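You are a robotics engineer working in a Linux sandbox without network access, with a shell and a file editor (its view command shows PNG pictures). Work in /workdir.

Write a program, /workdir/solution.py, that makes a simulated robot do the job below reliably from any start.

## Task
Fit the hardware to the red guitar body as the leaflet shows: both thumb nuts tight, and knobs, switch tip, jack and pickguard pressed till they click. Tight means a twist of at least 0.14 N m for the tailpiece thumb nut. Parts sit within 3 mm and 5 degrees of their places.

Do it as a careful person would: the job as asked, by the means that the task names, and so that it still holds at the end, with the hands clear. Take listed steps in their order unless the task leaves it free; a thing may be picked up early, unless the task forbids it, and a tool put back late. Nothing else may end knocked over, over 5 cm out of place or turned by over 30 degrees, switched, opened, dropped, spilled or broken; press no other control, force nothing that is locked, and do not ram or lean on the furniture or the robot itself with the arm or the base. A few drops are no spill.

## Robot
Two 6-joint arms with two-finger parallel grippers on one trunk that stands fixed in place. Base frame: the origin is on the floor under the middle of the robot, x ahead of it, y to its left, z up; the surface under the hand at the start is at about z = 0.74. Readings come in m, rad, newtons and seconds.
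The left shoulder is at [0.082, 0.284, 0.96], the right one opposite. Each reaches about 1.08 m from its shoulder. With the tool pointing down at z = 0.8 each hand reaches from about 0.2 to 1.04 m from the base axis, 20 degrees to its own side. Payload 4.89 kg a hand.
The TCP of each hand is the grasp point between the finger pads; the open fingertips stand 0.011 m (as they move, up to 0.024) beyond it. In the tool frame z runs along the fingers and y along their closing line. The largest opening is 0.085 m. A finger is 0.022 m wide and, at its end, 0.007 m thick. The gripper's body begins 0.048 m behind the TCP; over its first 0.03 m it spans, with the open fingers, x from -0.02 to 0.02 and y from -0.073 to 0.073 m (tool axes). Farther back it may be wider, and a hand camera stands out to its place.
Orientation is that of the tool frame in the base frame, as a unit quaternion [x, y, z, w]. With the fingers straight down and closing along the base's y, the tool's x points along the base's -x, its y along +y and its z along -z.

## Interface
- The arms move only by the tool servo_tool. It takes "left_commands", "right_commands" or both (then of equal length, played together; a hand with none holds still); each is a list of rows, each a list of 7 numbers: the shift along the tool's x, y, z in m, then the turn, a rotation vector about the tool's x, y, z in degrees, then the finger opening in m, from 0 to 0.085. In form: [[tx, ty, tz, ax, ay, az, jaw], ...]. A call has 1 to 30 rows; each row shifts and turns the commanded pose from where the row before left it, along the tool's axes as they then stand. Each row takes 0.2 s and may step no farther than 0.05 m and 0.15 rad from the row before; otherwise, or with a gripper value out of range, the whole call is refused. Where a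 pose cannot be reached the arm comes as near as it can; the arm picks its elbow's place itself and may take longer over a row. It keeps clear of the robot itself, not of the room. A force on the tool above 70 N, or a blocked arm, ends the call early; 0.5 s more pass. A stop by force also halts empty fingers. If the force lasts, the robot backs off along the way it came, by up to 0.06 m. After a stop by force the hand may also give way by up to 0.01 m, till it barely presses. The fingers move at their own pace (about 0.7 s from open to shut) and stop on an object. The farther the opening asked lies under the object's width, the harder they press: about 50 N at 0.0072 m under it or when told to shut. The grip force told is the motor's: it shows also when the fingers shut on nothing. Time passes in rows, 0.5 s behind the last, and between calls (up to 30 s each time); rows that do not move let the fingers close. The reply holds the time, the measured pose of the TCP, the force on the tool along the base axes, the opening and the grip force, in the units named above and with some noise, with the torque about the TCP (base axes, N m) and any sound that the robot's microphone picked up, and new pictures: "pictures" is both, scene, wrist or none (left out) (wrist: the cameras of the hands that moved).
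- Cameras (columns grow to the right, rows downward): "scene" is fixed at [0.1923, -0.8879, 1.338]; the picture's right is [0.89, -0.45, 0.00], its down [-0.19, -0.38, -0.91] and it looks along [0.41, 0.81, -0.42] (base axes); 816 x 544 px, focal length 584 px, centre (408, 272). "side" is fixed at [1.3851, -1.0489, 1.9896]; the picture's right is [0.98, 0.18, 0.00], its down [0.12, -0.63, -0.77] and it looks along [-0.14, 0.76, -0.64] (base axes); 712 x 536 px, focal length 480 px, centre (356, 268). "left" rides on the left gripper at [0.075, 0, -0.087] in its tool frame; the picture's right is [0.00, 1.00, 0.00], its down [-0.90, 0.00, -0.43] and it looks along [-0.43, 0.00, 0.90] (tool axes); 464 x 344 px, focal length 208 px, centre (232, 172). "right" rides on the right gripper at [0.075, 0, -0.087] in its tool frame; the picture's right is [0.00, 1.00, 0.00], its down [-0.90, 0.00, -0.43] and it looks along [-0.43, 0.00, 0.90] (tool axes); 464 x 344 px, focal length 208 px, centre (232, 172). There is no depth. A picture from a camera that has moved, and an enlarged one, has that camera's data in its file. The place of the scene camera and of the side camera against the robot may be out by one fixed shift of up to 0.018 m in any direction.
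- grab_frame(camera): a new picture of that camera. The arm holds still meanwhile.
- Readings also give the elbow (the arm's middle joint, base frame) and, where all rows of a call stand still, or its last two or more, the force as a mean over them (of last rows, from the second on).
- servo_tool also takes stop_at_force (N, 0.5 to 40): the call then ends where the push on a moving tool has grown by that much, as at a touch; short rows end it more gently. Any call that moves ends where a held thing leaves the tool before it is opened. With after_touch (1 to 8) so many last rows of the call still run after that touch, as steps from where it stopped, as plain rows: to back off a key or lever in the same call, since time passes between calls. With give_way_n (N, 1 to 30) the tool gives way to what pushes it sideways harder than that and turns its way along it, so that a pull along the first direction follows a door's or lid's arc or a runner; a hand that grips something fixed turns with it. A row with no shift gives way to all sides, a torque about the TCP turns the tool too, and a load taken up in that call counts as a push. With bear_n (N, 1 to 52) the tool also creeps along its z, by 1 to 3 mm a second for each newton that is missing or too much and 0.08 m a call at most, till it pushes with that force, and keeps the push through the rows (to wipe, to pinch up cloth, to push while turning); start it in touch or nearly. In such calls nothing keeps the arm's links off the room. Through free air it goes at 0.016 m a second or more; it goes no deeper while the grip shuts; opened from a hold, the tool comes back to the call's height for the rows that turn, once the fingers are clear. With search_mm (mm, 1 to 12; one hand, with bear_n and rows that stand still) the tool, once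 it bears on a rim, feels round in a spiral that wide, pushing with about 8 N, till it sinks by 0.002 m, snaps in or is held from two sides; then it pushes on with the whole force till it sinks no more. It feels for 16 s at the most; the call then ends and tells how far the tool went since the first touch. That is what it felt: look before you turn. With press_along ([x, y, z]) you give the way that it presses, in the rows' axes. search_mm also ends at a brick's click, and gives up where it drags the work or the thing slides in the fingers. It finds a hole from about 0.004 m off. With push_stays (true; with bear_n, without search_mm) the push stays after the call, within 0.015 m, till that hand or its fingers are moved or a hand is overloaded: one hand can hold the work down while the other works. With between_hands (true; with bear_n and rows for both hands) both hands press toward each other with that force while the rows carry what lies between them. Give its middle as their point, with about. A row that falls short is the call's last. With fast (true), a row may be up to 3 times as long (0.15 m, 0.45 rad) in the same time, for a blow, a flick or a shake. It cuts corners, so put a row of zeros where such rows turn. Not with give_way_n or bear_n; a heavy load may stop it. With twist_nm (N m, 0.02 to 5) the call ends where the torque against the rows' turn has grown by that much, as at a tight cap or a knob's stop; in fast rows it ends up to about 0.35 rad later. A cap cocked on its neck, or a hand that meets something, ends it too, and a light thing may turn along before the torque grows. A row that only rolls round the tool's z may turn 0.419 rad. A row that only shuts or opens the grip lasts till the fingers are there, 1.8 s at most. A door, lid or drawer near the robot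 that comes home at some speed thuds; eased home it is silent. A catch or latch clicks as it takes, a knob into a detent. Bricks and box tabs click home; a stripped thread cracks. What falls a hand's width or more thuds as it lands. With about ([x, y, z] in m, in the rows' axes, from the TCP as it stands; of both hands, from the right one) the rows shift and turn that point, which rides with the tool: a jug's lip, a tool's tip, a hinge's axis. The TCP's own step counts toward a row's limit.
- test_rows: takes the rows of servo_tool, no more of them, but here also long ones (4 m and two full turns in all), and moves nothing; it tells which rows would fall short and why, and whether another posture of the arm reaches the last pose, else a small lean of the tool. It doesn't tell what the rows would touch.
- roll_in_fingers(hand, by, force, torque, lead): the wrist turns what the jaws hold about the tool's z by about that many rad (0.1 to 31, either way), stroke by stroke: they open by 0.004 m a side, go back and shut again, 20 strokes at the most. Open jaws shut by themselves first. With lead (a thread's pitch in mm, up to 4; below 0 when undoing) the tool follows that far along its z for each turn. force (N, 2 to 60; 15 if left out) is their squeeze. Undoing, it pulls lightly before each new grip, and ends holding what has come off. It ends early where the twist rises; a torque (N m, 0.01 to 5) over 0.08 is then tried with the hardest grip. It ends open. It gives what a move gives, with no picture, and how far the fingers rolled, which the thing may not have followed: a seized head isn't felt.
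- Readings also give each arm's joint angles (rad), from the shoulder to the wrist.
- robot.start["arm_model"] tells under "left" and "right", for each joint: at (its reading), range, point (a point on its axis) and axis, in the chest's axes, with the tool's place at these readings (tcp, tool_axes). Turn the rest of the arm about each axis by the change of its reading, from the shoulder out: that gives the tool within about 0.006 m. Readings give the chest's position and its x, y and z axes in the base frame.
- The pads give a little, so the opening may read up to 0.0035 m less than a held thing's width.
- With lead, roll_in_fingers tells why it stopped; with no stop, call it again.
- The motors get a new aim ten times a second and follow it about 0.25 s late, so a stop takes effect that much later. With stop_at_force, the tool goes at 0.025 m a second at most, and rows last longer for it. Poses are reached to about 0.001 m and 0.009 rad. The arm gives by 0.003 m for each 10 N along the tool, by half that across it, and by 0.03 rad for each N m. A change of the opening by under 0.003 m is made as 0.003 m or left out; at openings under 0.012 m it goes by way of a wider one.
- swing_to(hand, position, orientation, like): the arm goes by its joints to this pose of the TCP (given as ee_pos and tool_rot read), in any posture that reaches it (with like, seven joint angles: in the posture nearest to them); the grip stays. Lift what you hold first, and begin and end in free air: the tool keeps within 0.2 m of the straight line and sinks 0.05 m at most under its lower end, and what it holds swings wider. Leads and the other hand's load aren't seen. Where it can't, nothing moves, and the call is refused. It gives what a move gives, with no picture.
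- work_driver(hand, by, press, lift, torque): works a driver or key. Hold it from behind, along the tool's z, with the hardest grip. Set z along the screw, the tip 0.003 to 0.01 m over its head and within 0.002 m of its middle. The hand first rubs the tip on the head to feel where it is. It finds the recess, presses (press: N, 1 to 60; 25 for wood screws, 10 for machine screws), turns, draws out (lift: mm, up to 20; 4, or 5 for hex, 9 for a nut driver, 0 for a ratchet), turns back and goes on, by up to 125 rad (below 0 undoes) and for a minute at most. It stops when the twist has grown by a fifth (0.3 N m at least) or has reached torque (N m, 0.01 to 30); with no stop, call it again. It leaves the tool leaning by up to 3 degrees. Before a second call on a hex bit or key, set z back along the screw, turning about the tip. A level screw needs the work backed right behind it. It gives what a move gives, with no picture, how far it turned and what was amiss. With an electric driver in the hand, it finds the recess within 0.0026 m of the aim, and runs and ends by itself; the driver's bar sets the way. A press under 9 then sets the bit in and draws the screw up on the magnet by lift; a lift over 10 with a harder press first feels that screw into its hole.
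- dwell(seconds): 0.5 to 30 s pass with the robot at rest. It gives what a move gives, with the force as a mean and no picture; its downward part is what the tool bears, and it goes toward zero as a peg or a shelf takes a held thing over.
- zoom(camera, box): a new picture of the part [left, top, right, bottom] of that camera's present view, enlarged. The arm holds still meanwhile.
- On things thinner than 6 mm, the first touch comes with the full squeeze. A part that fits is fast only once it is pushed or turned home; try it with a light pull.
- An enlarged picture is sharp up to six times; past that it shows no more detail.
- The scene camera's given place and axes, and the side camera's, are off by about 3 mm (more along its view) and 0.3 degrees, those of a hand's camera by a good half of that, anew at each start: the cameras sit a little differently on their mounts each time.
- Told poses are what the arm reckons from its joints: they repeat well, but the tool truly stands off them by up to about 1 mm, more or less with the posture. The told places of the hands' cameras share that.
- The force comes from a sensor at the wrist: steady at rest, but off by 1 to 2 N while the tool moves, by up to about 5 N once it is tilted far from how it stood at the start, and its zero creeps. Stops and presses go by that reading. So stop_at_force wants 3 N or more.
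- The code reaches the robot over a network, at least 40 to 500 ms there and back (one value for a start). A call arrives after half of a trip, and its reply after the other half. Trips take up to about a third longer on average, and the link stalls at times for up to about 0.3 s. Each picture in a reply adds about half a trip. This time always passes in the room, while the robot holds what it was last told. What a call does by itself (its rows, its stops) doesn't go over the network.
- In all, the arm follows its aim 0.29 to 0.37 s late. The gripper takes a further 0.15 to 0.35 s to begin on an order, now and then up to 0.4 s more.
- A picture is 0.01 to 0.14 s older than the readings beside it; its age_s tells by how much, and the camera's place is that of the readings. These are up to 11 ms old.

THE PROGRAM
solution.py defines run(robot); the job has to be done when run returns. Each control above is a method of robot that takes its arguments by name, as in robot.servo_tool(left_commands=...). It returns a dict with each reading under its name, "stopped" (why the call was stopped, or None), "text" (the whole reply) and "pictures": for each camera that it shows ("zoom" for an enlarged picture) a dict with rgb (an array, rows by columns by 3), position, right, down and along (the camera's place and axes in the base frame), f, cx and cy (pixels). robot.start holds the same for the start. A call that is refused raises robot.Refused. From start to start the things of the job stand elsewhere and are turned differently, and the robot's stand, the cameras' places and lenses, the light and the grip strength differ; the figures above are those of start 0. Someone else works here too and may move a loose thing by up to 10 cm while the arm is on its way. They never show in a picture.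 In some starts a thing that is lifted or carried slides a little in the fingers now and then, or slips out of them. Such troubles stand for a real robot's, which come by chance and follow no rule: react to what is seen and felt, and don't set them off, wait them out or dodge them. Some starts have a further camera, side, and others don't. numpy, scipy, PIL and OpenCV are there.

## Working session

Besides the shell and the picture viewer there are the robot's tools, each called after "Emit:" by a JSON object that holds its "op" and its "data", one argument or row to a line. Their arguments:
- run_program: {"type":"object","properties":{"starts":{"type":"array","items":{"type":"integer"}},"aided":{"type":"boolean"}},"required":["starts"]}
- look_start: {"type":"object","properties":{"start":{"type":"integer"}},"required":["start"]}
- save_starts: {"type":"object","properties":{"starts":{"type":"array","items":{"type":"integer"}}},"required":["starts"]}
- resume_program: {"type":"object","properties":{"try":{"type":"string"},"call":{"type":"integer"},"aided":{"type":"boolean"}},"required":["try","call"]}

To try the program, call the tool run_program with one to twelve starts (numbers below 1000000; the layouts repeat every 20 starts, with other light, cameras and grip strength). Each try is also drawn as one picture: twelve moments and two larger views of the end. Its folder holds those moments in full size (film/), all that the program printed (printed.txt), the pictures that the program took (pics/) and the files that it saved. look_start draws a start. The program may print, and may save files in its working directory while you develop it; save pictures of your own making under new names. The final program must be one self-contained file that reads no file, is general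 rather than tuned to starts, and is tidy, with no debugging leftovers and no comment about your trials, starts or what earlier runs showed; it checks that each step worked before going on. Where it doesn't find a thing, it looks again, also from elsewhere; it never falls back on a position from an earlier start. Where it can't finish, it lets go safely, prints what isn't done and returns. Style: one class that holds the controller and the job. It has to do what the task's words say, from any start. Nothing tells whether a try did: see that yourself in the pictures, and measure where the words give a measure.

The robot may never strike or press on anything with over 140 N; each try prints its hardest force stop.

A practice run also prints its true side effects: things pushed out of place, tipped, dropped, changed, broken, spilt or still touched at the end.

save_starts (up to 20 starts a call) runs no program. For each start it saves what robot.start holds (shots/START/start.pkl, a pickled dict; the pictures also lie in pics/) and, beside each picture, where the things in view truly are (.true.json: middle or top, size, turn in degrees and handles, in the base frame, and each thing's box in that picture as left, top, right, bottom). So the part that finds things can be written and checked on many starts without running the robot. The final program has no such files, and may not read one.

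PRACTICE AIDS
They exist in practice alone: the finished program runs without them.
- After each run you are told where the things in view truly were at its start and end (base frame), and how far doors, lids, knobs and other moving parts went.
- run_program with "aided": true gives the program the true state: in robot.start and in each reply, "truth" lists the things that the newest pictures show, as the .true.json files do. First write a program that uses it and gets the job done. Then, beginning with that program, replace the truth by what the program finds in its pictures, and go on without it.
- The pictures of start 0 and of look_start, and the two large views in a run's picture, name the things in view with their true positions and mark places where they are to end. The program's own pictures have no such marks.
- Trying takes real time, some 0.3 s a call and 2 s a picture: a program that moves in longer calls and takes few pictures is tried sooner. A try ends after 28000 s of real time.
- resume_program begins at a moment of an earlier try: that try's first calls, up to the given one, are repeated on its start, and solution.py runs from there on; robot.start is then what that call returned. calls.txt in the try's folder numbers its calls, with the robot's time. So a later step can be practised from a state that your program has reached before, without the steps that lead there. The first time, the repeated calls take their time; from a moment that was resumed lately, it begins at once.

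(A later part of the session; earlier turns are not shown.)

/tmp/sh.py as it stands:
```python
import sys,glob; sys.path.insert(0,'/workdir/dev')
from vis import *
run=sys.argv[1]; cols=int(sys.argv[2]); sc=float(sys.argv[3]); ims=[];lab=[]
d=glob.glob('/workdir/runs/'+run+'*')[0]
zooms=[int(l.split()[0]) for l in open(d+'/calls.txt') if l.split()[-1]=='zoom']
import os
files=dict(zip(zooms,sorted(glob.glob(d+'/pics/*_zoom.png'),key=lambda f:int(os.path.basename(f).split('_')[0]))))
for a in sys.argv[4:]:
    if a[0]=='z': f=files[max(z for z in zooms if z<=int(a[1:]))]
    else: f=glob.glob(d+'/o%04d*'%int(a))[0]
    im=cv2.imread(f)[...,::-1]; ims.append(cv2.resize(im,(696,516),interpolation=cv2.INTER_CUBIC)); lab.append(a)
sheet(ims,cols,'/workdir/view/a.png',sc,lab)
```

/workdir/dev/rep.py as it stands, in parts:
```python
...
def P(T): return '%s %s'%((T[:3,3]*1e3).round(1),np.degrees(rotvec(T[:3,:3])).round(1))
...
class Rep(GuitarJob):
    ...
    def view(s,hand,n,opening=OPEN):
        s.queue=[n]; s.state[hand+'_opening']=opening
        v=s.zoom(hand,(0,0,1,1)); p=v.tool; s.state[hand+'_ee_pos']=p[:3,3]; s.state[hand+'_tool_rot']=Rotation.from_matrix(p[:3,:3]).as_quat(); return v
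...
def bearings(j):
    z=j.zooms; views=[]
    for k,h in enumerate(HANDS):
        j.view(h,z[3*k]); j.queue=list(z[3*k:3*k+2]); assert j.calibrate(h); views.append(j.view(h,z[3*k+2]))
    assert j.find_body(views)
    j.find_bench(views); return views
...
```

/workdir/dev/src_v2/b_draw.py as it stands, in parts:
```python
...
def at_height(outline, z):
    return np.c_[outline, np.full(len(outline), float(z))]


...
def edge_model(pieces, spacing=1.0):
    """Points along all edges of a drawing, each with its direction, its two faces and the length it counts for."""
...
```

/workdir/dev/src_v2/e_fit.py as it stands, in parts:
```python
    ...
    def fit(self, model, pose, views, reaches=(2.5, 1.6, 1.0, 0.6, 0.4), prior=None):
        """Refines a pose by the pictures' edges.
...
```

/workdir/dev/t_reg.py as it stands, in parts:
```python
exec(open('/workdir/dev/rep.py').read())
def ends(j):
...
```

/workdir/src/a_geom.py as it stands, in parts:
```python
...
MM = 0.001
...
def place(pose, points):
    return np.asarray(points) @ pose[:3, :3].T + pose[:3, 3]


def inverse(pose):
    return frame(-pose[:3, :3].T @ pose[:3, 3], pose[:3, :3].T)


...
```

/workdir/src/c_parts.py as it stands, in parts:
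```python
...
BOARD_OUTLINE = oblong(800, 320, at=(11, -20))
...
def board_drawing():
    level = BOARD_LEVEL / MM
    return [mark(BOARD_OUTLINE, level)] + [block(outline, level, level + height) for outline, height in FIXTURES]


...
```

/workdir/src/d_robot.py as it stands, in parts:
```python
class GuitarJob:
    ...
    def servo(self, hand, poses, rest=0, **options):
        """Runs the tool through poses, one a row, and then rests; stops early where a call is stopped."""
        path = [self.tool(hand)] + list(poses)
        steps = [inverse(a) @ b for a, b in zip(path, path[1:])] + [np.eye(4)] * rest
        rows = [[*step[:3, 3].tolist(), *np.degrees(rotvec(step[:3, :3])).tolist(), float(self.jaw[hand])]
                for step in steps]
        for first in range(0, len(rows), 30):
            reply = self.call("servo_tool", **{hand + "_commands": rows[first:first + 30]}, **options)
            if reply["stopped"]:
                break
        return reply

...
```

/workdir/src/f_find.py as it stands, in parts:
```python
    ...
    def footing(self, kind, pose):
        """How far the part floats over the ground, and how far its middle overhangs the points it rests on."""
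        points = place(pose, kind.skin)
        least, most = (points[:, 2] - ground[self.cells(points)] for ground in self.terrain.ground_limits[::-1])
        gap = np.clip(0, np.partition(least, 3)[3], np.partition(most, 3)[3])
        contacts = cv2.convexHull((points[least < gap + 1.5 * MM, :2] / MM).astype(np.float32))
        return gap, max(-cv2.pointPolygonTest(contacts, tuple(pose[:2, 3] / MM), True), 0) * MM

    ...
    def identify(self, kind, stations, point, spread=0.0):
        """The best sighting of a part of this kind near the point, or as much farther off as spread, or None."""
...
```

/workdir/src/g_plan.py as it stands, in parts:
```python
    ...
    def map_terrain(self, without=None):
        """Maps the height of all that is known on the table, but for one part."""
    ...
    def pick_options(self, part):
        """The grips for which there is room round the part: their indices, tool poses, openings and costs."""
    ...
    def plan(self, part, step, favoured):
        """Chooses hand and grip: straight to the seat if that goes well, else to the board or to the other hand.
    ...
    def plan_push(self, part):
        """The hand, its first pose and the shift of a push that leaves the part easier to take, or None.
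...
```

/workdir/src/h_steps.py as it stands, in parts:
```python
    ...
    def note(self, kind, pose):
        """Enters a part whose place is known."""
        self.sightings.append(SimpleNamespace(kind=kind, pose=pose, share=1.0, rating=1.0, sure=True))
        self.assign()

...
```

```bash
cd /workdir && awk '$2>1700 && $2<1830' runs/042_start440/calls.txt | tr '\n' ';' | sed 's/servo_tool/S/g; s/ s / /g'; cat src/c_parts.py
```

```text
816 1701.9 S;817 1702.2 zoom;818 1704.3 S;819 1704.6 zoom;820 1706.7 S;821 1707.0 zoom;822 1709.8 S;823 1710.2 zoom;824 1712.3 S;825 1712.6 zoom;826 1714.7 S;827 1715.0 zoom;828 1717.7 S;829 1718.0 zoom;830 1720.0 S;831 1720.3 zoom;832 1722.4 S;833 1722.7 zoom;834 1725.5 S;835 1725.8 zoom;836 1727.9 S;837 1728.2 zoom;838 1730.2 S;839 1730.5 zoom;840 1733.3 S;841 1733.6 zoom;842 1735.7 S;843 1736.0 zoom;844 1738.1 S;845 1738.5 zoom;846 1741.2 S;847 1741.5 zoom;848 1743.6 S;849 1743.9 zoom;850 1746.2 S;851 1746.5 zoom;852 1749.2 S;853 1749.5 zoom;854 1751.7 S;855 1752.0 zoom;856 1754.1 S;857 1754.5 zoom;858 1757.2 S;859 1757.5 zoom;860 1759.6 S;861 1759.9 zoom;862 1762.0 S;863 1762.2 zoom;864 1765.0 S;865 1765.4 zoom;866 1767.5 S;867 1767.8 zoom;868 1769.9 S;869 1770.2 zoom;870 1773.0 S;871 1773.3 zoom;872 1775.4 S;873 1775.7 zoom;874 1777.8 S;875 1778.1 zoom;876 1780.8 S;877 1781.1 zoom;878 1783.2 S;879 1783.5 zoom;880 1785.6 S;881 1785.8 zoom;882 1788.7 S;883 1789.0 zoom;884 1791.1 S;885 1791.3 zoom;886 1793.4 S;887 1793.7 zoom;888 1796.5 S;889 1796.8 zoom;890 1798.9 S;891 1799.2 zoom;892 1801.3 S;893 1801.6 zoom;894 1804.4 S;895 1804.7 zoom;896 1806.8 S;897 1807.1 zoom;898 1809.2 S;899 1809.5 zoom;900 1812.2 S;901 1812.5 zoom;902 1814.6 S;903 1814.9 zoom;904 1817.0 S;905 1817.3 zoom;906 1820.0 S;907 1820.3 zoom;908 1822.4 S;909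 1822.7 zoom;910 1824.8 S;911 1825.0 zoom;912 1827.9 S;913 1828.2 zoom;

# ---------------------------------------------------------------- the guitar and its hardware
# The body's axes: x toward the neck, y away from the control cavity, z = 0 on its face.

BOARD_LEVEL, TABLE_LEVEL = -38 * MM, -47 * MM
BOARD_OUTLINE = oblong(800, 320, at=(11, -20))
FIXTURES = [(oblong(30, 29, at=(291, -45)), 13), *[(oblong(9, 25, at=(x, -119)), 17) for x in (310, 342)]]
BODY_OUTLINE = np.array([
    (-169, 0), (-165, -68), (-152, -102), (-130, -124), (-96, -130), (-48, -126), (0, -116), (48, -106),
    (136, -110), (156, -102), (161, -86), (143, -64), (146, -45), (172, -34), (174, -4), (172, 30),
    (186, 58), (189, 78), (160, 95), (132, 102), (88, 97), (48, 87), (24, 89), (-12, 102), (-52, 120),
    (-84, 125), (-112, 122), (-136, 110), (-156, 84), (-167, 52)], float)
GUARD_OUTLINE = np.array([
    (-59.5, 17.4), (-58.9, 10.8), (-55.1, 3.6), (-50.2, -2.1), (-43.8, -6.8), (-35.2, -11.2), (-25.9, -14.7),
    (-15.3, -18.0), (-5.2, -20.3), (8.1, -22.5), (25.5, -24.0), (39.1, -23.8), (47.1, -22.9), (55.2, -21.0),
    (60.3, -17.7), (61.5, -13.8), (60.2, -7.2), (56.0, 4.4), (55.9, 14.8), (54.5, 19.2), (49.4, 22.3),
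    (40.7, 23.8), (29.0, 24.4), (-2.5, 24.1), (-31.4, 24.6), (-45.1, 24.2), (-56.1, 22.0)])
STRINGS = (np.arange(6) - 2.5) * 10.22
SHAFTS, LEVER = (-45, -12, 21), 50


def body_drawing():
    pieces = [pocket(oblong(34.7, 84.6, 6.15, (x, 0))) for x in (-3.9, 86.2)]
    pieces += [pocket(oblong(114.5, 21.5, at=(-69.1, -89))), pocket(oblong(44, 51.9, at=(136.4, 0)), 3),
               mark(circle(16, (-142, -20)), 0), mark(circle(4.7, (44.2, -71.1)), 0),
               mark(circle(4.7, (104.3, -71.1)), 0)]
    for sign in (1, -1):
        post, stud = (-44, 37.05 * sign), (-88, 41.1 * sign)
        pieces += [mark(circle(16.4, post), 5.1), rod(3.7, 5.1, 14.7, post, sharp=()),
                   mark(circle(14.3, stud), 3.2), rod(5.9, 3.2, 21.3, stud, sharp=())]
    return pieces


def board_drawing():
    level = BOARD_LEVEL / MM
    return [mark(BOARD_OUTLINE, level)] + [block(outline, level, level + height) for outline, height in FIXTURES]


def stand_drawing(height):
    """The leaflet on its stand, about the middle of its lower edge, up to a height on the page."""
    page = block(oblong(420, height, at=(0, height / 2)), -0.5, 0, sharp=(1,))
    if height < 297:
        page.edges = [tuple(column[1:] for column in page.edges[1])]
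    return [placed(page, turn("x", 63), (0, 0, 3))]


def part_drawings():
    """Each kind of part upright about its middle, with its length along x."""
    case = oblong(84.4, 34.45, 6.65)
    pickup = [solid((-12.25, oblong(82, 32, 5.5)), (-10.5, case), (10, case), (12.25, oblong(83.2, 33.25, 6.05)),
                    sharp=(1, 3))] + [mark(circle(5.25, (x, 0)), 13.15) for x in STRINGS]
    bar = oblong(87, 13, 4)
    bridge = [solid((-6.5, bar), (1.4, bar), (2.4, oblong(85, 11, 3)), sharp=(0,))]
    bridge += [solid((2.4, oblong(9.05, 5.8, at=(x, 0))), (6.2, oblong(9.05, 0.3, at=(x, 0))), sharp=(0,))
               for x in STRINGS]
    bar, face = oblong(99.4, 17.5, 7.9), oblong(96.2, 14.3, 6.3)
    tailpiece = [solid((-5.6, face), (-4.1, bar), (4.2, bar), (5.7, face), sharp=(1,))]
    guard = [block(GUARD_OUTLINE, 5.5, 8, sharp=(1,))]
    for sign in (1, -1):
        bridge += [mark(circle(4.15, (37.07 * sign, 0)), z, facing) for z, facing in ((2.4, 1), (-6.5, -1))]
        tailpiece += [mark(circle(6.35, (41 * sign, 0)), z, facing) for z, facing in ((5.7, 1), (-5.6, -1))]
        tailpiece += [placed(mark(circle(2.4, (x, -0.6 * sign), 8), 8.75), turn("x", 90 * sign)) for x in STRINGS]
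        peg = (30 * sign, 0)
        guard += [mark(circle(5.85, peg), 8.4), rod(9, -1, 5.5, peg, sharp=(0,)), rod(4.8, -8.5, -1, peg, sharp=())]
    nut = [lathed((-5.5, 19.7), (-4.75, 21.2), (4.75, 21.2), (5.5, 19.7)),
           mark(circle(6.55), 5.5), mark(circle(6.55), -5.5, -1)]
    jack = [rod(15.8, -13.2, 4.4, sharp=(0,)), lathed((4.4, 30), (6.2, 32.15), (7.5, 19), sharp=(1,)),
            rod(17.1, 7.5, 13.45, sides=6), mark(circle(6.15), 13.45)]
    plate = [block(oblong(113, 21), -15.2, -1.2, sharp=(0,)), block(oblong(132.1, 29.3, 12.3), -1.2, 0, sharp=(1,)),
             rod(9.75, 0, 6.3, (LEVER, 0), sharp=(1,)), rod(3.2, 6.3, 13.1, (LEVER, 0), sharp=(1,))]
    plate += [rod(5.7, 2.4, 11.7, (x, 0), sharp=(1,)) for x in SHAFTS]
    knob = [lathed((-8, 20.6), (-7.1, 22.15), (-1.6, 22.4), (6.45, 20.2), (8, 17.15), sharp=(1, 4)),
            mark(circle(6.2), -8, -1)]
    tip = [lathed((-7.85, 10.45), (-5.65, 11.8), (4.9, 11.8), (7.85, 6.15)), mark(circle(3.55), -7.85, -1)]
    plug = [rod(14.3, -14, 13), rod(12.5, -19, -14), rod(6.3, -49, -19, sharp=()), rod(7, 13, 22, sharp=())]
    return {"black pickup": pickup, "cream pickup": pickup, "bridge": bridge, "tailpiece": tailpiece,
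            "thumb nut": nut, "jack": jack, "control plate": plate, "knob": knob, "switch tip": tip,
            "pickguard": guard, "patch plug": plug}


def pinch(rotation, middle, width, span, length=0.0, step=0.0, cost=0.0, offsets=(0,), tapers=False):
    """Where the pads may close on a part: along the y of these axes, about middle.

    They meet it between the heights in span, over length along x; the second
    pad's place lies higher than the first's by step. The pads' middle may lie
    off the part's by any of the offsets. A part that tapers meets a pad's corner.
    """
    patch = lattice((-length / 2, 0, span[0]), (length / 2, 0, span[1]), 2.0)
    return SimpleNamespace(pose=frame(np.array(middle) * MM, rotation), width=width * MM, cost=cost, tapers=tapers,
                           patches=[(patch + sign * step / 2 * UP) * MM for sign in (1, -1)], offsets=offsets)


def bar_pinches(width, span, places, thickness=None):
    """Across a bar's sides and, for one that lies on its side, across its top and bottom."""
    pinches = [pinch(np.eye(3), (x, 0, 0), width, span, 24, cost=abs(x) / 25) for x in places]
    if thickness:
        low, high = thickness
        pinches += [pinch(turn("x", 90), (x, 0, (low + high) / 2), high - low, (2 - width / 2, width / 2 - 2), 24,
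                          cost=2 + abs(x) / 25) for x in places]
    return pinches


def round_pinches(width, span, cost=0.0):
    return [pinch(turn("z", around), (0, 0, 0), width, span, cost=cost, offsets=(0, 3, -3, 6, -6))
            for around in range(0, 180, 15)]


def end_pinch(height, radius):
    """Across the two ends of a round part that lies on its side."""
    return [pinch(turn("x", 90), (0, 0, 0), height, (-radius, radius), 2 * radius, offsets=(0, 3, -3, 6, -6, 9, -9))]


def edge_pinch(middle, width, thickness, skew, cost, tapers=False):
    """Across the edges of a thin plate, askew by so many degrees."""
    lean = np.radians(skew)
    return pinch(turn("x", skew), middle, width * np.cos(lean) + thickness * abs(np.sin(lean)), (-1, 1),
                 step=width * np.sin(lean), cost=cost + abs(skew) / 4, tapers=tapers)


def plate_pinches():
    """Across the control plate's edges, askew if need be, and across the box under it, between the shafts."""
    pinches = bar_pinches(29.2, (-1.5, 0), (0, 15, -15, 30, -30)) + bar_pinches(21, (-14, -3), (4.5, -28.5), (-15.2, 0))
    return pinches + [edge_pinch((x, 0, -0.6), 29.2, 1.2, skew, abs(x) / 25)
                      for x in (0, 15, -15) for skew in (10, -10, 20, -20)]


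def guard_pinches():
    """Across the pickguard's long edges, a little askew if need be, and across both its pegs."""
    pinches = [pinch(turn("z", 90), (0, 0, 0), 69, (-1, 5), cost=2)]
    for x, skew in itertools.product((-28, -20, -10, 0, 12, 25), range(-15, 16, 5)):
        curved = np.interp(min(x + 11, 30), *GUARD_OUTLINE[1:12].T)
        pinches.append(edge_pinch((x, (24.3 + curved) / 2, 6.75), 24.3 - curved, 2.5, skew, abs(x - 10) / 25, True))
    return pinches


def grip_row(pose, width, cost, approach=None, span=None):
    """The tool's pose and opening once the fingers are shut, and before, if they turn the part in shutting."""
    return pose, width, cost, pose if approach is None else approach, span or width


def guard_face_grips():
    """The pickguard mostly leans on one edge. These grips take the raised edge by its faces and swing it up."""
    for x, sign, slant, swing, side in itertools.product((-25, -10, 5, 20, 35), (1, -1), (0, 25, -25),
                                                         (0, 8, 16, 24), (0, 180)):
        edge = 24.3 if sign > 0 else np.interp(x, *GUARD_OUTLINE[1:15].T)
        axes = turn("z", slant) @ turn("x", 90 * sign) @ turn("z", side)
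        pose = frame(np.array([x, edge - 14 * sign, 6.75]) * MM - fingertip_reach(0) * axes[:, 2], axes)
        hinge = frame((0, -24 * sign * MM, 6.75 * MM))
        span = 6 * MM + 2 * (abs(edge) + 24) * MM * np.sin(np.radians(swing))
        yield grip_row(pose, 2.5 * MM, 3 + abs(x) / 40 + abs(slant) / 25 + swing / 12,
                       hinge @ frame(rotation=turn("x", swing * sign)) @ inverse(hinge) @ pose, span)


def pinch_grips(pinches, skin):
    """All tool poses, in the part's axes, in which the pads get a fair bite on it."""
    for spot in pinches:
        tip, boxes = fingertip_reach(spot.width), hand_boxes(spot.width + 1.6 * MM)[:7]
        for lean, side in itertools.product(range(0, 360, 15), (0, 180)):
            axes = turn("y", lean) @ turn("z", side)
            patches = [patch @ axes for patch in spot.patches]
            nearest = max(patch[:, 2].min() for patch in patches)
            shifts = np.array([(x * MM, 0, nearest + depth * MM - tip) for x in spot.offsets
                               for depth in (2, 2.7, 3.5, 4.5, 5.5, 7, 9, 12)])
            inside = [patch - shifts[:, None] for patch in patches]
            bites = np.min([np.minimum(np.minimum(tip - p[..., 2], 0.012 - np.abs(p[..., 0])),
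                                       p[..., 2] - tip + 0.036).max(axis=1) for p in inside], axis=0)
            bites -= spot.tapers * 11 * MM * abs(axes[0, 2])
            points = place(inverse(spot.pose), skin) @ axes
            points = points[(np.abs(points[:, 1]) > spot.width / 2 + 0.8 * MM) | (points[:, 2] < nearest - 0.03)]
            struck = in_boxes(points[::3] - shifts[:, None], boxes).any(axis=1)
            for shift, bite in zip(shifts[~struck], bites[~struck]):
                if bite > 1.5 * MM:
                    yield grip_row(spot.pose @ frame(axes @ shift, axes), spot.width,
                                   spot.cost + 12 * MM / min(bite, 9 * MM) + abs(shift[0]) / 0.02)


def grip_table(kind):
    rows = [*pinch_grips(kind.pinches, kind.skin), *(guard_face_grips() if kind.name == "pickguard" else ())]
    return SimpleNamespace(**dict(zip(("pose", "width", "cost", "approach", "span"), map(np.array, zip(*rows)))))


def bar_attitudes(rolls, pitches, step, period):
    return np.array([turn("z", yaw) @ turn("y", pitch) @ turn("x", roll)
                     for roll, pitch, yaw in itertools.product(rolls, pitches, np.arange(0, period, step))])


def round_attitudes(count, spins=(0,)):
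    return np.array([aligning(UP, axis) @ turn("z", around)
                     for axis in [UP, -UP, *sphere_points(count)] for around in spins])


def unlike(kind, one, other):
    """Whether a part's outline differs clearly between two attitudes."""
    if kind.round:
        return 20 < angle(one[:, 2], other[:, 2]) < (160 if kind.screws else 181)
    return all(np.trace((one @ same).T @ other) < 1 + 2 * np.cos(np.radians(20)) for same in kind.turns)


def shape_of(name, drawing, spacing=1.0, **traits):
    """All that is needed to look for a thing in pictures."""
    model = edge_model(drawing, spacing)
    corners = np.vstack([shape.corners for shape in model.solids.values()])
    radius = np.linalg.norm(corners, axis=1).max()
    shown = visible_edges(model, np.array([0.2, 0.2, 1]) * (0.25 + 3 * radius))
    traits = {"turns": [np.eye(3)], "round": False, "corners": corners, **traits}
    return SimpleNamespace(name=name, drawing=drawing, model=model, radius=radius, outlines={},
                           edge_length=model.length[shown].sum(), **traits)


def catalogue():
    """The kinds of loose thing.

    colour bounds hue, saturation and value; turns are a part's symmetries; rolls
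    are the ways a long part mostly lies; entry is the way from the first touch
    to the seat; presses are the places along it for pushing it home; steady is
    the lean (degrees) from which it falls back upright; cocks weighs the risk
    of seating it with a leaning hand.
    """
    half = [np.eye(3), turn("z", 180)]
    white, places = ((0, 0, 0.6), (360, 0.25, 1)), (0, 10, -10, 20, -20)
    pickup = dict(pinches=bar_pinches(34.3, (-10, 11.5), (0, 12, -12, 22, -22), (-12.25, 13)), turns=half,
                  rolls=(0, 90, 180), entry=14.5)
    hexagon = [pinch(turn("z", around), (0, 0, 0), 14.8, (8, 13.4), 6) for around in (0, 60, 120)]
    kinds = {
        "black pickup": dict(colour=((0, 0, 0), (360, 1, 0.52)), **pickup),
        "cream pickup": dict(colour=((10, 0.04, 0.55), (100, 0.5, 1)), **pickup),
        "bridge": dict(pinches=bar_pinches(13, (-6, 1.5), places, (-6.5, 6.3)), turns=half, rolls=(0, 90, 180),
                       entry=9.6, colour=((0, 0, 0), (360, 0.8, 1))),
        "tailpiece": dict(pinches=bar_pinches(17.6, (-5, 3.7), places, (-5.5, 5.5)), turns=half, rolls=(0, 90),
                          entry=18, upright_bias=0.14),
        "thumb nut": dict(pinches=round_pinches(21, (-4.7, 4.7)) + end_pinch(11, 6), round=True, entry=7, screws=True,
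                          upright_bias=0, steady=30),
        "jack": dict(pinches=hexagon + round_pinches(32, (4.4, 6.4), 2) + round_pinches(15.7, (-13, 0), 2),
                     round=True, entry=18, clicks=True),
        "control plate": dict(pinches=plate_pinches(), rolls=(0, 25, -25, 72, -72, 135, -135), entry=14),
        "knob": dict(pinches=round_pinches(22, (-7, 4)) + end_pinch(16, 5.5), round=True, entry=11, clicks=True,
                     steady=30, colour=((24, 0.42, 0.45), (56, 1, 1))),
        "switch tip": dict(pinches=round_pinches(11.8, (-5.6, 4.9)) + end_pinch(15.7, 2), round=True, entry=9,
                           clicks=True, cocks=8, colour=white),
        "pickguard": dict(pinches=guard_pinches(), rolls=(0, 16, -16, 32, -32, 50, -50, 180), entry=7.5, clicks=True,
                          presses=(0, 0.03, -0.03), colour=white),
        "patch plug": dict(pinches=[], round=True, colour=((0, 0.45, 0.2), (360, 1, 1)), upright_bias=0)}
    defaults = dict(clicks=False, screws=False, presses=(0,), steady=10, cocks=1, upright_bias=0.05,
                    colour=((0, 0, 0), (360, 0.55, 1)))
    for name, drawing in part_drawings().items():
        kind = kinds[name] = shape_of(name, drawing, **{**defaults, **kinds[name]})
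        kind.skin = skin_of(kind.model)
        kind.press_points = at_height([(x, 0) for x in kind.presses], kind.corners[:, 2].max())
        kind.grips = grip_table(kind) if kind.pinches else None
        if name == "patch plug":
            kind.likely = kind.possible = bar_attitudes((90,), (0,), 4, 360)
        elif kind.round:
            kind.likely = round_attitudes(60)
            kind.possible = round_attitudes(300, (0, 20, 40) if name == "jack" else (0,))
        else:
            kind.likely = bar_attitudes(kind.rolls, (0,), 4, 360 // len(kind.turns))
            kind.possible = bar_attitudes(range(0, 360, 15), (0, 11, -11, 22, -22), 3, 360 // len(kind.turns))
        if name.endswith("pickup"):
            on_end = bar_attitudes((0,), (90,), 4, 360)
            kind.likely, kind.possible = np.vstack([kind.likely, on_end]), np.vstack([kind.possible, on_end])
        kind.propped = kind.likely
        if not kind.round:
            leaning = bar_attitudes((0, 16, -16), (0, 11, -11, 20, -20), 4, 360 // len(kind.turns))
            kind.propped = np.vstack([kind.likely, leaning])
        kind.upright = kind.possible[kind.possible[:, 2, 2] > kind.possible[:, 2, 2].max() - 1e-4]
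    return kinds


def leaflet():
    """The steps in their order: the kind of part and its seat, in the body's axes."""
    across, plate = turn("z", 90), np.array([-69.1, -89, 1.5])
    seats = [("black pickup", (-3.9, 0, -2.6), across), ("cream pickup", (86.2, 0, -2.6), across),
             ("bridge", (-44, 0, 11.8), across), ("tailpiece", (-88, 0, 9), across),
             ("thumb nut", (-88, 41.1, 20), None), ("thumb nut", (-88, -41.1, 20), None),
             ("jack", (-142, -20, -4.5), None), ("control plate", plate, None)]
    seats += [("knob", plate + (x, 0, 10), None) for x in SHAFTS]
    seats += [("switch tip", plate + (LEVER, 0, 13.5), None), ("pickguard", (74.25, -71.1, 1), None)]
    return [(name, frame(np.array(position) * MM, rotation)) for name, position, rotation in seats]
```

```bash
cd /workdir && sed -n 1,198p src/a_geom.py; cat src/e_fit.py
```

```text
"""Fits the hardware to the guitar body in the order of the leaflet.

Every part and the body have an edge model that is fitted to zoomed pictures
of the hand cameras. A part that lies badly is first pushed clear, set down
upright on the board or given to the other hand. Each part is measured again
in the fingers, lowered onto its place under force control, screwed down or
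pressed till it clicks, and checked by eye before the next one is taken. At the
end the whole guitar is looked over once more.

Lengths are metres, except in the drawings of the parts, which are millimetres.
Poses are 4 x 4 matrices.
"""
import contextlib
import itertools
import re
from types import SimpleNamespace

import cv2
import numpy as np
from scipy import ndimage, signal
from scipy.spatial import ConvexHull, cKDTree
from scipy.spatial.transform import Rotation

MM = 0.001
HANDS = ("left", "right")
SIDE = {"left": 1, "right": -1}
OTHER = {"left": "right", "right": "left"}
UP = np.array([0.0, 0.0, 1.0])
OPEN = 0.085
TABLE_HEIGHT = 0.74
UPRIGHT_REACH = 0.88
WRIST_RADIUS = 0.07
MAP_CORNER, MAP_SIZE = np.array([0.3, -0.8]), np.array([1000, 1600])
DETOUR = 6
PUSH, PUSH_FIELD = 0.04, (0.48, 0.14)
THIN = 6 * MM
NUT_TORQUE = 0.2
GREY = 150.0
TAKER_LOOKS = ((0, 0.035, -0.09), (0, -0.035, -0.09), (0, 0, -0.04))
WINDOW, PROBES, LEVELS = 32, 50, 5
CLEAR, GOOD_FIT = 0.26, 0.63
TROUBLES = (RuntimeError, ValueError, IndexError)


# ---------------------------------------------------------------- geometry

def frame(position=(0, 0, 0), rotation=None):
    pose = np.eye(4)
    pose[:3, 3] = position
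    if rotation is not None:
        pose[:3, :3] = rotation
    return pose


def spin(vector):
    return cv2.Rodrigues(np.array(vector, float))[0]


def rotvec(rotation):
    return Rotation.from_matrix(rotation).as_rotvec()


def turn(axis, degrees):
    return spin(np.radians(degrees) * np.eye(3)["xyz".index(axis)])


def place(pose, points):
    return np.asarray(points) @ pose[:3, :3].T + pose[:3, 3]


def inverse(pose):
    return frame(-pose[:3, :3].T @ pose[:3, 3], pose[:3, :3].T)


def shifted(pose, shift):
    return frame(pose[:3, 3] + shift, pose[:3, :3])


def unit(vectors):
    vectors = np.asarray(vectors, float)
    return vectors / np.maximum(np.linalg.norm(vectors, axis=-1, keepdims=True), 1e-12)


def angle(a, b):
    return np.degrees(np.arccos(np.clip(unit(a) @ unit(b), -1, 1)))


def aligning(a, b):
    """The smallest rotation that takes direction a to direction b."""
    axis = np.cross(a, b)
    if np.linalg.norm(axis) < 1e-9:
        axis = np.cross(a, [0.6, 0.7, 0.4])
    return spin(unit(axis) * np.radians(angle(a, b)))


def levelled(pose):
    return frame(pose[:3, 3], aligning(pose[:3, 2], UP) @ pose[:3, :3])


def flipped(pose):
    return pose @ frame(rotation=turn("x", 180))


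def heading_of(direction):
    return np.degrees(np.arctan2(direction[1], direction[0]))


def pointing_down(yaw=0.0, tilt=0.0):
    """Tool axes with the fingers down, leant away from the camera's side by tilt."""
    return turn("z", yaw) @ turn("y", 180 - tilt)


def sphere_points(count):
    k = np.arange(count) + 0.5
    z, around = 1 - 2 * k / count, k * np.pi * (3 - np.sqrt(5))
    return np.c_[np.sqrt(1 - z * z) * np.cos(around), np.sqrt(1 - z * z) * np.sin(around), z]


SIGHTS = sphere_points(200)


def direction_layer(directions):
    """Sorts level directions into eight classes, opposite ones alike."""
    return np.rint(np.arctan2(directions[..., 1], directions[..., 0]) * 8 / np.pi).astype(int) % 8


def project(view, points):
    local = place(inverse(view.pose), points)
    return view.f * local[..., :2] / np.maximum(local[..., 2:], 1e-3) + view.centre


def on_level(view, pixels, height):
    """Where the rays through these pixels meet the level plane at that height."""
    local = (np.asarray(pixels, float) - view.centre) / view.f
    rays = local @ view.pose[:3, :2].T + view.pose[:3, 2]
    return view.pose[:3, 3] + rays * (height - view.pose[2, 3]) / np.minimum(rays[..., 2:], -1e-3)


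def sample(image, pixels):
    pixels = (pixels - 0.5).astype(np.float32)
    return cv2.remap(image, pixels[..., 0], pixels[..., 1], cv2.INTER_LINEAR,
                     borderMode=cv2.BORDER_REPLICATE).astype(np.float32)


def coloured(rgb, low, high):
    """Which pixels lie within bounds on hue, saturation and value."""
    hsv = cv2.cvtColor(rgb.astype(np.float32) / 255.01, cv2.COLOR_RGB2HSV)
    return ((hsv >= low) & (np.minimum(hsv, (360, 1, 1)) <= high)).all(axis=2)


def cord_coloured(rgb):
    """Strong colours other than the browns of the table and the amber of the knobs."""
    return coloured(rgb, (0, 0.55, 0.2), (8, 1, 1)) | coloured(rgb, (44, 0.55, 0.2), (360, 1, 1))


def level_grid(low, high, spacing, height):
    return np.dstack(np.meshgrid(np.arange(low[0], high[0], spacing), np.arange(low[1], high[1], spacing), height))


def lattice(low, high, spacing):
    axes = [np.linspace(a, b, int(np.ceil((b - a) / spacing)) + 1) for a, b in zip(low, high)]
    return np.stack(np.meshgrid(*axes), axis=-1).reshape(-1, len(axes))


def box_skin(low, high, spacing):
    grid = lattice(low, high, spacing)
    return grid[(np.isclose(grid, low) | np.isclose(grid, high)).any(axis=1)]


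def in_boxes(points, boxes, margin=0.0):
    points = points[..., None, :]
    return ((points > boxes[:, 0] - margin) & (points < boxes[:, 1] + margin)).all(axis=-1).any(axis=-1)


def convex(corners):
    centre = (corners.min(axis=0) + corners.max(axis=0)) / 2
    return SimpleNamespace(corners=corners, centre=centre, radius=np.linalg.norm(corners - centre, axis=1).max(),
                           planes=np.unique(ConvexHull(corners).equations.round(7), axis=0))


def moved(pose, shape):
    normals = shape.planes[:, :3] @ pose[:3, :3].T
    return SimpleNamespace(centre=place(pose, shape.centre), radius=shape.radius,
                           planes=np.c_[normals, shape.planes[:, 3] - normals @ pose[:3, 3]])


def hidden(points, eye, shape, margin=0.0):
    """Which points a convex shape, grown by margin, hides from the eye."""
    rays, offset = unit(points - eye), shape.centre - eye
    result = offset @ offset - (rays @ offset) ** 2 < (shape.radius + 2 * abs(margin)) ** 2
    normals, levels = shape.planes[:, :3], shape.planes[:, 3] - margin
    start = points[result] @ normals.T + levels
    rate = normals @ eye + levels - start
    cut = -start / np.where(np.abs(rate) < 1e-12, 1e-12, rate)
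    enter = np.where(rate < 0, cut, 0.0).max(axis=1)
    leave = np.where(rate > -1e-12, cut, 1.0).min(axis=1)
    result[result] = np.maximum(enter, 0) < np.minimum(leave, 1)
    return result
    # ------------------------------------------------------------ fitting models to pictures

    @staticmethod
    def smoothed(view, step):
        if step not in view.blurred:
            view.blurred[step] = cv2.GaussianBlur(np.ascontiguousarray(view.rgb), (0, 0), 0.75 * step)
        return view.blurred[step]

    @staticmethod
    def edges_in(view, model, pose):
        """Indices of the model's edge points that lie in the picture and show."""
        back = inverse(pose)
        blockers = [moved(back, shape) for shape in view.blockers]
        index = visible_edges(model, place(back, view.pose[:3, 3]), blockers)
        pixels = project(view, place(pose, model.points[index]))
        return index[((pixels > 3) & (pixels < np.array(view.rgb.shape[1::-1]) - 3)).all(axis=1)]

    @staticmethod
    def covered(views, pose, shapes):
        """Copies of the pictures in which these shapes, at this pose, hide what lies behind them."""
        blockers = [moved(pose, shape) for shape in shapes]
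        return [SimpleNamespace(**{**vars(view), "blockers": view.blockers + blockers}) for view in views]

    def match_edges(self, view, model, pose, index, reach):
        """Looks across each model edge, as far as reach, for the picture's edge.

        Gives the points, their gaps to the edges found (m), the gaps' gradients
        with respect to the points, and how clear each edge is (0 to 1).
        """
        points = place(pose, model.points[index])
        local = place(inverse(view.pose), points)
        pixels = project(view, points)
        along = unit(project(view, points + 1e-4 * model.tangents[index] @ pose[:3, :3].T) - pixels)
        across = along[:, ::-1] * [1, -1]
        grain = local[:, 2] / view.f
        span = max(reach / np.median(grain), 2.0)
        step = int(2 ** np.clip(np.round(np.log2(span / 7)), 0, 3))
        offsets = np.arange(-np.ceil(span / step) - 2, np.ceil(span / step) + 3) * step
        line = pixels[:, None] + offsets[:, None] * across[:, None]
        image = self.smoothed(view, step)
        profile = sum(sample(image, line + k * step * along[:, None]) for k in (-1.5, 0, 1.5)) / 3
        light = np.linalg.norm(profile[:, 1:-1], axis=2)
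        slope = np.linalg.norm(profile[:, 2:] - profile[:, :-2], axis=2) / np.sqrt(0.25 + light / 300)
        left, middle, right = slope[:, :-2], slope[:, 1:-1], slope[:, 2:]
        clear = np.where((middle >= left) & (middle > right), middle ** 2 / (middle ** 2 + 14 ** 2), 0)
        bias = np.exp(-1.5 * (offsets[2:-2] / span) ** 2) * (middle + 1) ** 0.15
        best = np.arange(len(points)), (clear * bias).argmax(axis=1)
        bend = np.minimum(left[best] - 2 * middle[best] + right[best], -1e-6)
        found = offsets[2:-2][best[1]] + step * np.clip(0.5 * (left[best] - right[best]) / bend, -0.5, 0.5)
        gradient = np.c_[across, -(across * local[:, :2]).sum(axis=1) / local[:, 2]] @ view.pose[:3, :3].T
        return SimpleNamespace(points=points, gap=found * grain, gradient=gradient, clear=clear[best],
                               length=model.length[index], grain=grain)

    @staticmethod
    def normal_equations(match, jacobian, reach):
        """Robust least squares terms; each 4 mm of edge counts as one reading."""
        noise = 0.3 * reach + 0.3 * match.grain
        weight = match.clear * match.length / (4 * MM) / noise ** 2 / (1 + (match.gap / noise) ** 2) ** 1.5
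        return jacobian.T @ (jacobian * weight[:, None]), jacobian.T @ (weight * match.gap)

    def fit(self, model, pose, views, reaches=(2.5, 1.6, 1.0, 0.6, 0.4), prior=None):
        """Refines a pose by the pictures' edges.

        prior is (pose, axes, spreads): the expected pose, and its spread in three
        shifts (mm) and three turns (degrees) about those axes.
        """
        expected, axes, spreads = prior or (pose, np.eye(3), (8, 8, 8, 20, 20, 20))
        scaled = np.kron(np.eye(2), axes.T) / (np.array(spreads) * np.repeat([MM, np.pi / 180], 3))[:, None]
        stiffness = scaled.T @ scaled
        for reach in reaches:
            shown = [self.edges_in(view, model, pose) for view in views]
            for _ in range(3):
                error = np.r_[expected[:3, 3] - pose[:3, 3], rotvec(expected[:3, :3] @ pose[:3, :3].T)]
                lhs, rhs = stiffness.copy(), stiffness @ error
                for view, index in zip(views, shown):
                    if len(index):
                        match = self.match_edges(view, model, pose, index, reach * MM)
                        jacobian = np.c_[match.gradient, np.cross(match.points - pose[:3, 3], match.gradient)]
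                        a, b = self.normal_equations(match, jacobian, reach * MM)
                        lhs, rhs = lhs + a, rhs + b
                change = 1.3 * np.linalg.solve(lhs, rhs)
                pose = frame(pose[:3, 3] + change[:3], spin(change[3:]) @ pose[:3, :3])
        return pose

    def best_fit(self, model, seeds, views, reaches, spreads=(8, 8, 8, 20, 20, 20)):
        """Refines each of the seeds and returns the best result: the share of its edges confirmed, and its pose."""
        poses = [self.fit(model, seed, views, reaches, (seed, np.eye(3), spreads)) for seed in seeds]
        return max(((self.agreement(model, pose, views)[0], pose) for pose in poses), key=lambda one: one[0])

    def agreement(self, model, pose, views):
        """The share of the model's visible edges that the pictures confirm, and their length per view."""
        confirmed = total = 0.0
        for view in views:
            index = self.edges_in(view, model, pose)
            if len(index):
                match = self.match_edges(view, model, pose, index, 0.5 * MM)
                near = np.exp(-0.5 * (match.gap / (0.2 * MM + 0.55 * match.grain)) ** 2)
                confirmed += (match.length * match.clear * near).sum()
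                total += match.length.sum()
        return confirmed / max(total, 1e-9), total / len(views)
```

```bash
cd /workdir && awk '$1>735 && $1<790' runs/042_start440/calls.txt | tr '\n' ';' | sed 's/servo_tool/S/g; s/ s / /g'; echo; awk '$1>690 && $1<=735' runs/042_start440/calls.txt | tr '\n' ';' | sed 's/servo_tool/S/g; s/ s / /g'; python3 /tmp/sh.py 042_start440 3 0.6 z756 z758 z760 z762 z772 z774 z776 z1009 z1011
```

```text
736 1575.4 S;737 1576.9 S;738 1578.5 S;739 1580.0 S;740 1582.9 S;741 1584.8 S;742 1586.6 S;743 1588.1 S;744 1589.6 S;745 1591.2 S;746 1592.7 S;747 1595.0 S;748 1597.2 S;749 1600.6 S;750 1600.9 zoom;751 1601.3 zoom;752 1603.6 S;753 1603.9 zoom;754 1604.3 zoom;755 1606.7 S;756 1607.0 zoom;757 1607.5 zoom;758 1613.8 S;759 1614.1 zoom;760 1616.2 S;761 1616.5 zoom;762 1618.6 S;763 1618.9 zoom;764 1623.5 S;765 1624.8 S;766 1625.2 zoom;767 1627.3 S;768 1629.0 S;769 1630.7 S;770 1632.4 S;771 1636.5 S;772 1638.3 S;773 1640.0 S;774 1641.8 S;775 1643.5 S;776 1645.5 S;777 1647.4 S;778 1649.3 S;779 1651.6 S;780 1654.8 S;781 1655.2 zoom;782 1657.2 S;783 1657.5 zoom;784 1659.6 S;785 1659.9 zoom;786 1662.7 S;787 1663.0 zoom;788 1665.1 S;789 1665.4 zoom;
691 1483.7 S;692 1485.5 S;693 1487.2 S;694 1489.0 S;695 1490.7 S;696 1491.0 zoom;697 1495.0 S;698 1496.3 S;699 1498.2 S;700 1500.4 S;701 1504.5 S;702 1504.8 zoom;703 1507.1 S;704 1507.4 zoom;705 1509.7 S;706 1510.1 zoom;707 1518.3 S;708 1519.6 S;709 1519.9 zoom;710 1522.0 S;711 1523.7 S;712 1525.4 S;713 1527.2 S;714 1531.3 S;715 1533.0 S;716 1534.8 S;717 1536.5 S;718 1538.2 S;719 1540.3 S;720 1543.2 S;721 1543.5 zoom;722 1550.0 S;723 1551.7 S;724 1553.5 S;725 1555.2 S;726 1556.9 S;727 1557.2 zoom;728 1557.7 zoom;729 1559.2 zoom;730 1561.0 S;731 1562.8 S;732 1564.5 S;733 1566.2 S;734 1570.7 S;735 1573.7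 S;
```

View /workdir/view/a.png

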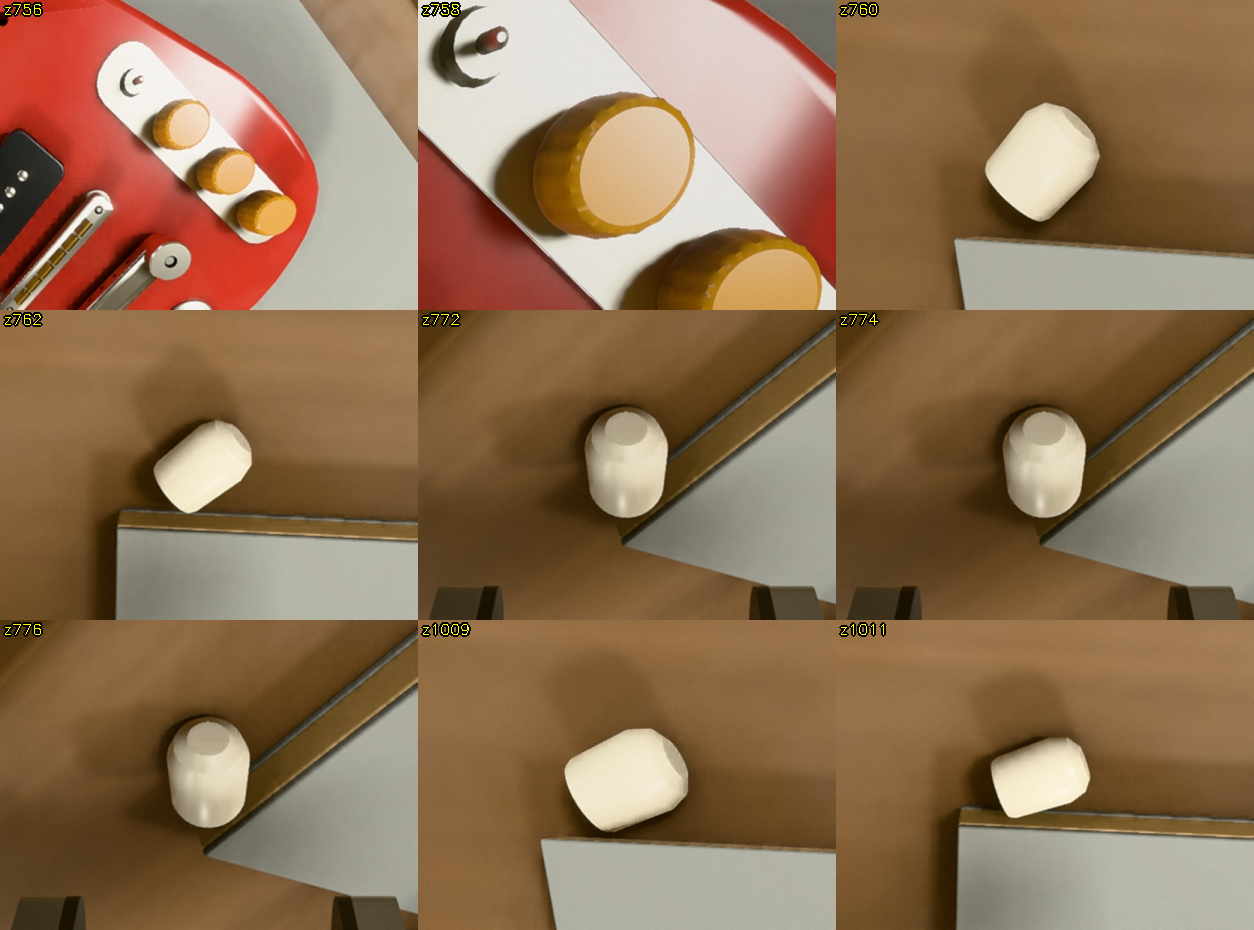

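```bash
cd /workdir && sed -n '/^def hand_boxes/,$p' src/b_draw.py; grep -n "def fingertip_reach" -A8 src/*.py; cat > dev/t_440.py <<'EOF'
exec(open('/workdir/dev/rep.py').read())
j=Rep('042_start440'); bearings(j)
print('bench',P(j.bench),'body',P(j.body))
print('board corners',place(j.bench,at_height(BOARD_OUTLINE,-38)*MM)*1e3)
kind=j.kinds['switch tip']; step=j.steps[11]
for ns in ((759,761,763),(781,783,785),(1009,1011,1013)):
    views=[j.view('right',n) for n in ns]
    seen=j.identify(kind,[[v] for v in views],np.array([.545,-.395,.746]))
    pose=j.fit(kind.model,seen.pose,views,(1,.6,.4))
    print(ns,'%.2f'%seen.share,pose[:3,3]*1e3,'axis',pose[:3,2]*100,'foot',np.array(j.footing(kind,pose))*1e3)
    # board edge in these views
    board=edge_model(board_drawing(),1.0)
    b=j.fit(board,j.bench,views,(3,2,1.2,.6),(j.bench,np.eye(3),(5,5,.1,.01,.01,.01)))
    print('  board shift',(b-j.bench)[:3,3]*1e3)
    j.sightings=[]; j.note(kind,pose); part=j.loose[0]
    j.map_terrain(without=part)
    idx,tools,spreads,costs=j.pick_options(part); print('  options',len(idx))
    t=time.time(); p=j.plan(part,step,'right'); print('  plan',p and (p.aim,p.hand,p.cost,p.width,p.spread,P(part.pose@p.approach),P(inverse(p.grip))),time.time()-t)
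    t=time.time(); print('  push',j.plan_push(part),time.time()-t)
    pickle.dump(pose,open('/tmp/tip%d.pkl'%ns[0],'wb'))
EOF
OMP_NUM_THREADS=1 python3 dev/t_440.py
```

```text
def hand_boxes(opening):
    """The hand as boxes (low corner, high corner) in tool axes; the first four are the fingers."""
    inner, tip = opening / 2 / MM, fingertip_reach(opening) / MM
    halves = [((-11, inner, tip - 37.5), (11, inner + 7, tip)),
              ((-8, inner + 7, tip - 37.5), (8, inner + 13.5, tip - 6)),
              ((-20, inner, tip - 62), (20, inner + 33, tip - 37))]
    boxes = [np.sort(np.array(half) * [1, sign, 1], axis=0) for half in halves for sign in (1, -1)]
    wide = 64 + inner / 4
    boxes += [((-20, -wide, -86), (20, wide, -48)), ((-56, -45, -135), (38, 45, -86)),
              ((38, -16, -135), (100, 16, -84)), ((-46, -46, -240), (46, 46, -135))]
    return np.array(boxes, float) * MM


def hand_points(opening):
    """Points on the fingers' lower ends, close together, and on the rest of the hand, farther apart."""
    boxes = hand_boxes(opening)
    fingers = [box_skin(np.maximum(low, high - [1, 1, 0.021]), high, 3.6 * MM) for low, high in boxes[:4]]
    return np.vstack(fingers), np.vstack([box_skin(low, high, 14 * MM) for low, high in boxes[4:]])


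def pad_drawing():
    """The two finger pads at the largest opening, in tool axes."""
    arc = np.linspace(0, np.pi / 2, 5)
    corner = np.c_[6.3 + 4.65 * np.cos(arc), 5.95 + 4.65 * np.sin(arc)]
    profile = np.vstack([[(10.95, -26.7)], corner, corner[::-1] * [-1, 1], [(-10.95, -26.7)]])
    pad = solid((42.7, profile), (44.3, profile), (49.4, profile), sharp=(1, 2))
    return [placed(pad, np.array([[1.0, 0, 0], [0, 0, sign], [0, 1, 0]])) for sign in (1, -1)]
src/b_draw.py:120:def fingertip_reach(opening):
src/b_draw.py-121-    """How far the fingertips stand beyond the TCP."""
src/b_draw.py-122-    return np.sqrt(0.057 ** 2 - (opening / 2 - 0.006) ** 2) - 0.0331
src/b_draw.py-123-
src/b_draw.py-124-
src/b_draw.py-125-def hand_boxes(opening):
src/b_draw.py-126-    """The hand as boxes (low corner, high corner) in tool axes; the first four are the fingers."""
src/b_draw.py-127-    inner, tip = opening / 2 / MM, fingertip_reach(opening) / MM
src/b_draw.py-128-    halves = [((-11, inner, tip - 37.5), (11, inner + 7, tip)),
bench [734.5   1.5 787.3] [  0.   -0.  -90.2] body [735.4   2.2 786.9] [  0.4   0.2 -89.7]
board corners [[ 873.2 -409.9  749.3]
 [ 875.7  390.1  749.3]
 [ 555.7  391.1  749.3]
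 [ 553.2 -408.9  749.3]]
(759, 761, 763) 0.83 [ 543.6 -394.5  747.1] axis [-68.5  72.9  -0.3] foot [0. 0.]
  board shift [-1.  -1.1  0. ]
  options 2
  plan ('upright', 'right', np.float64(28.094751775910506), np.float64(0.011800000000000001), np.float64(0.016), '[ 534.4 -393.5  770.4] [ 62.8 132.7   1.4]', '[ 6.  -0.  24.3] [ 61.8 107.1  35.7]') 0.3049943447113037
  push None 0.013190269470214844
(781, 783, 785) 0.86 [ 546.9 -395.3  747.1] axis [-38.9  92.1  -0.3] foot [-2.2  3.7]
  board shift [-0.9 -1.2  0.1]
  options 0
  plan None 0.05094790458679199
  push None 0.011914253234863281
(1009, 1011, 1013) 0.82 [ 546.9 -395.5  746.5] axis [-38.3  92.4  -0.1] foot [-2.   3.6]
  board shift [-0.8 -1.1  0.1]
  options 0
  plan None 0.0457301139831543
  push None 0.011698722839355469
```

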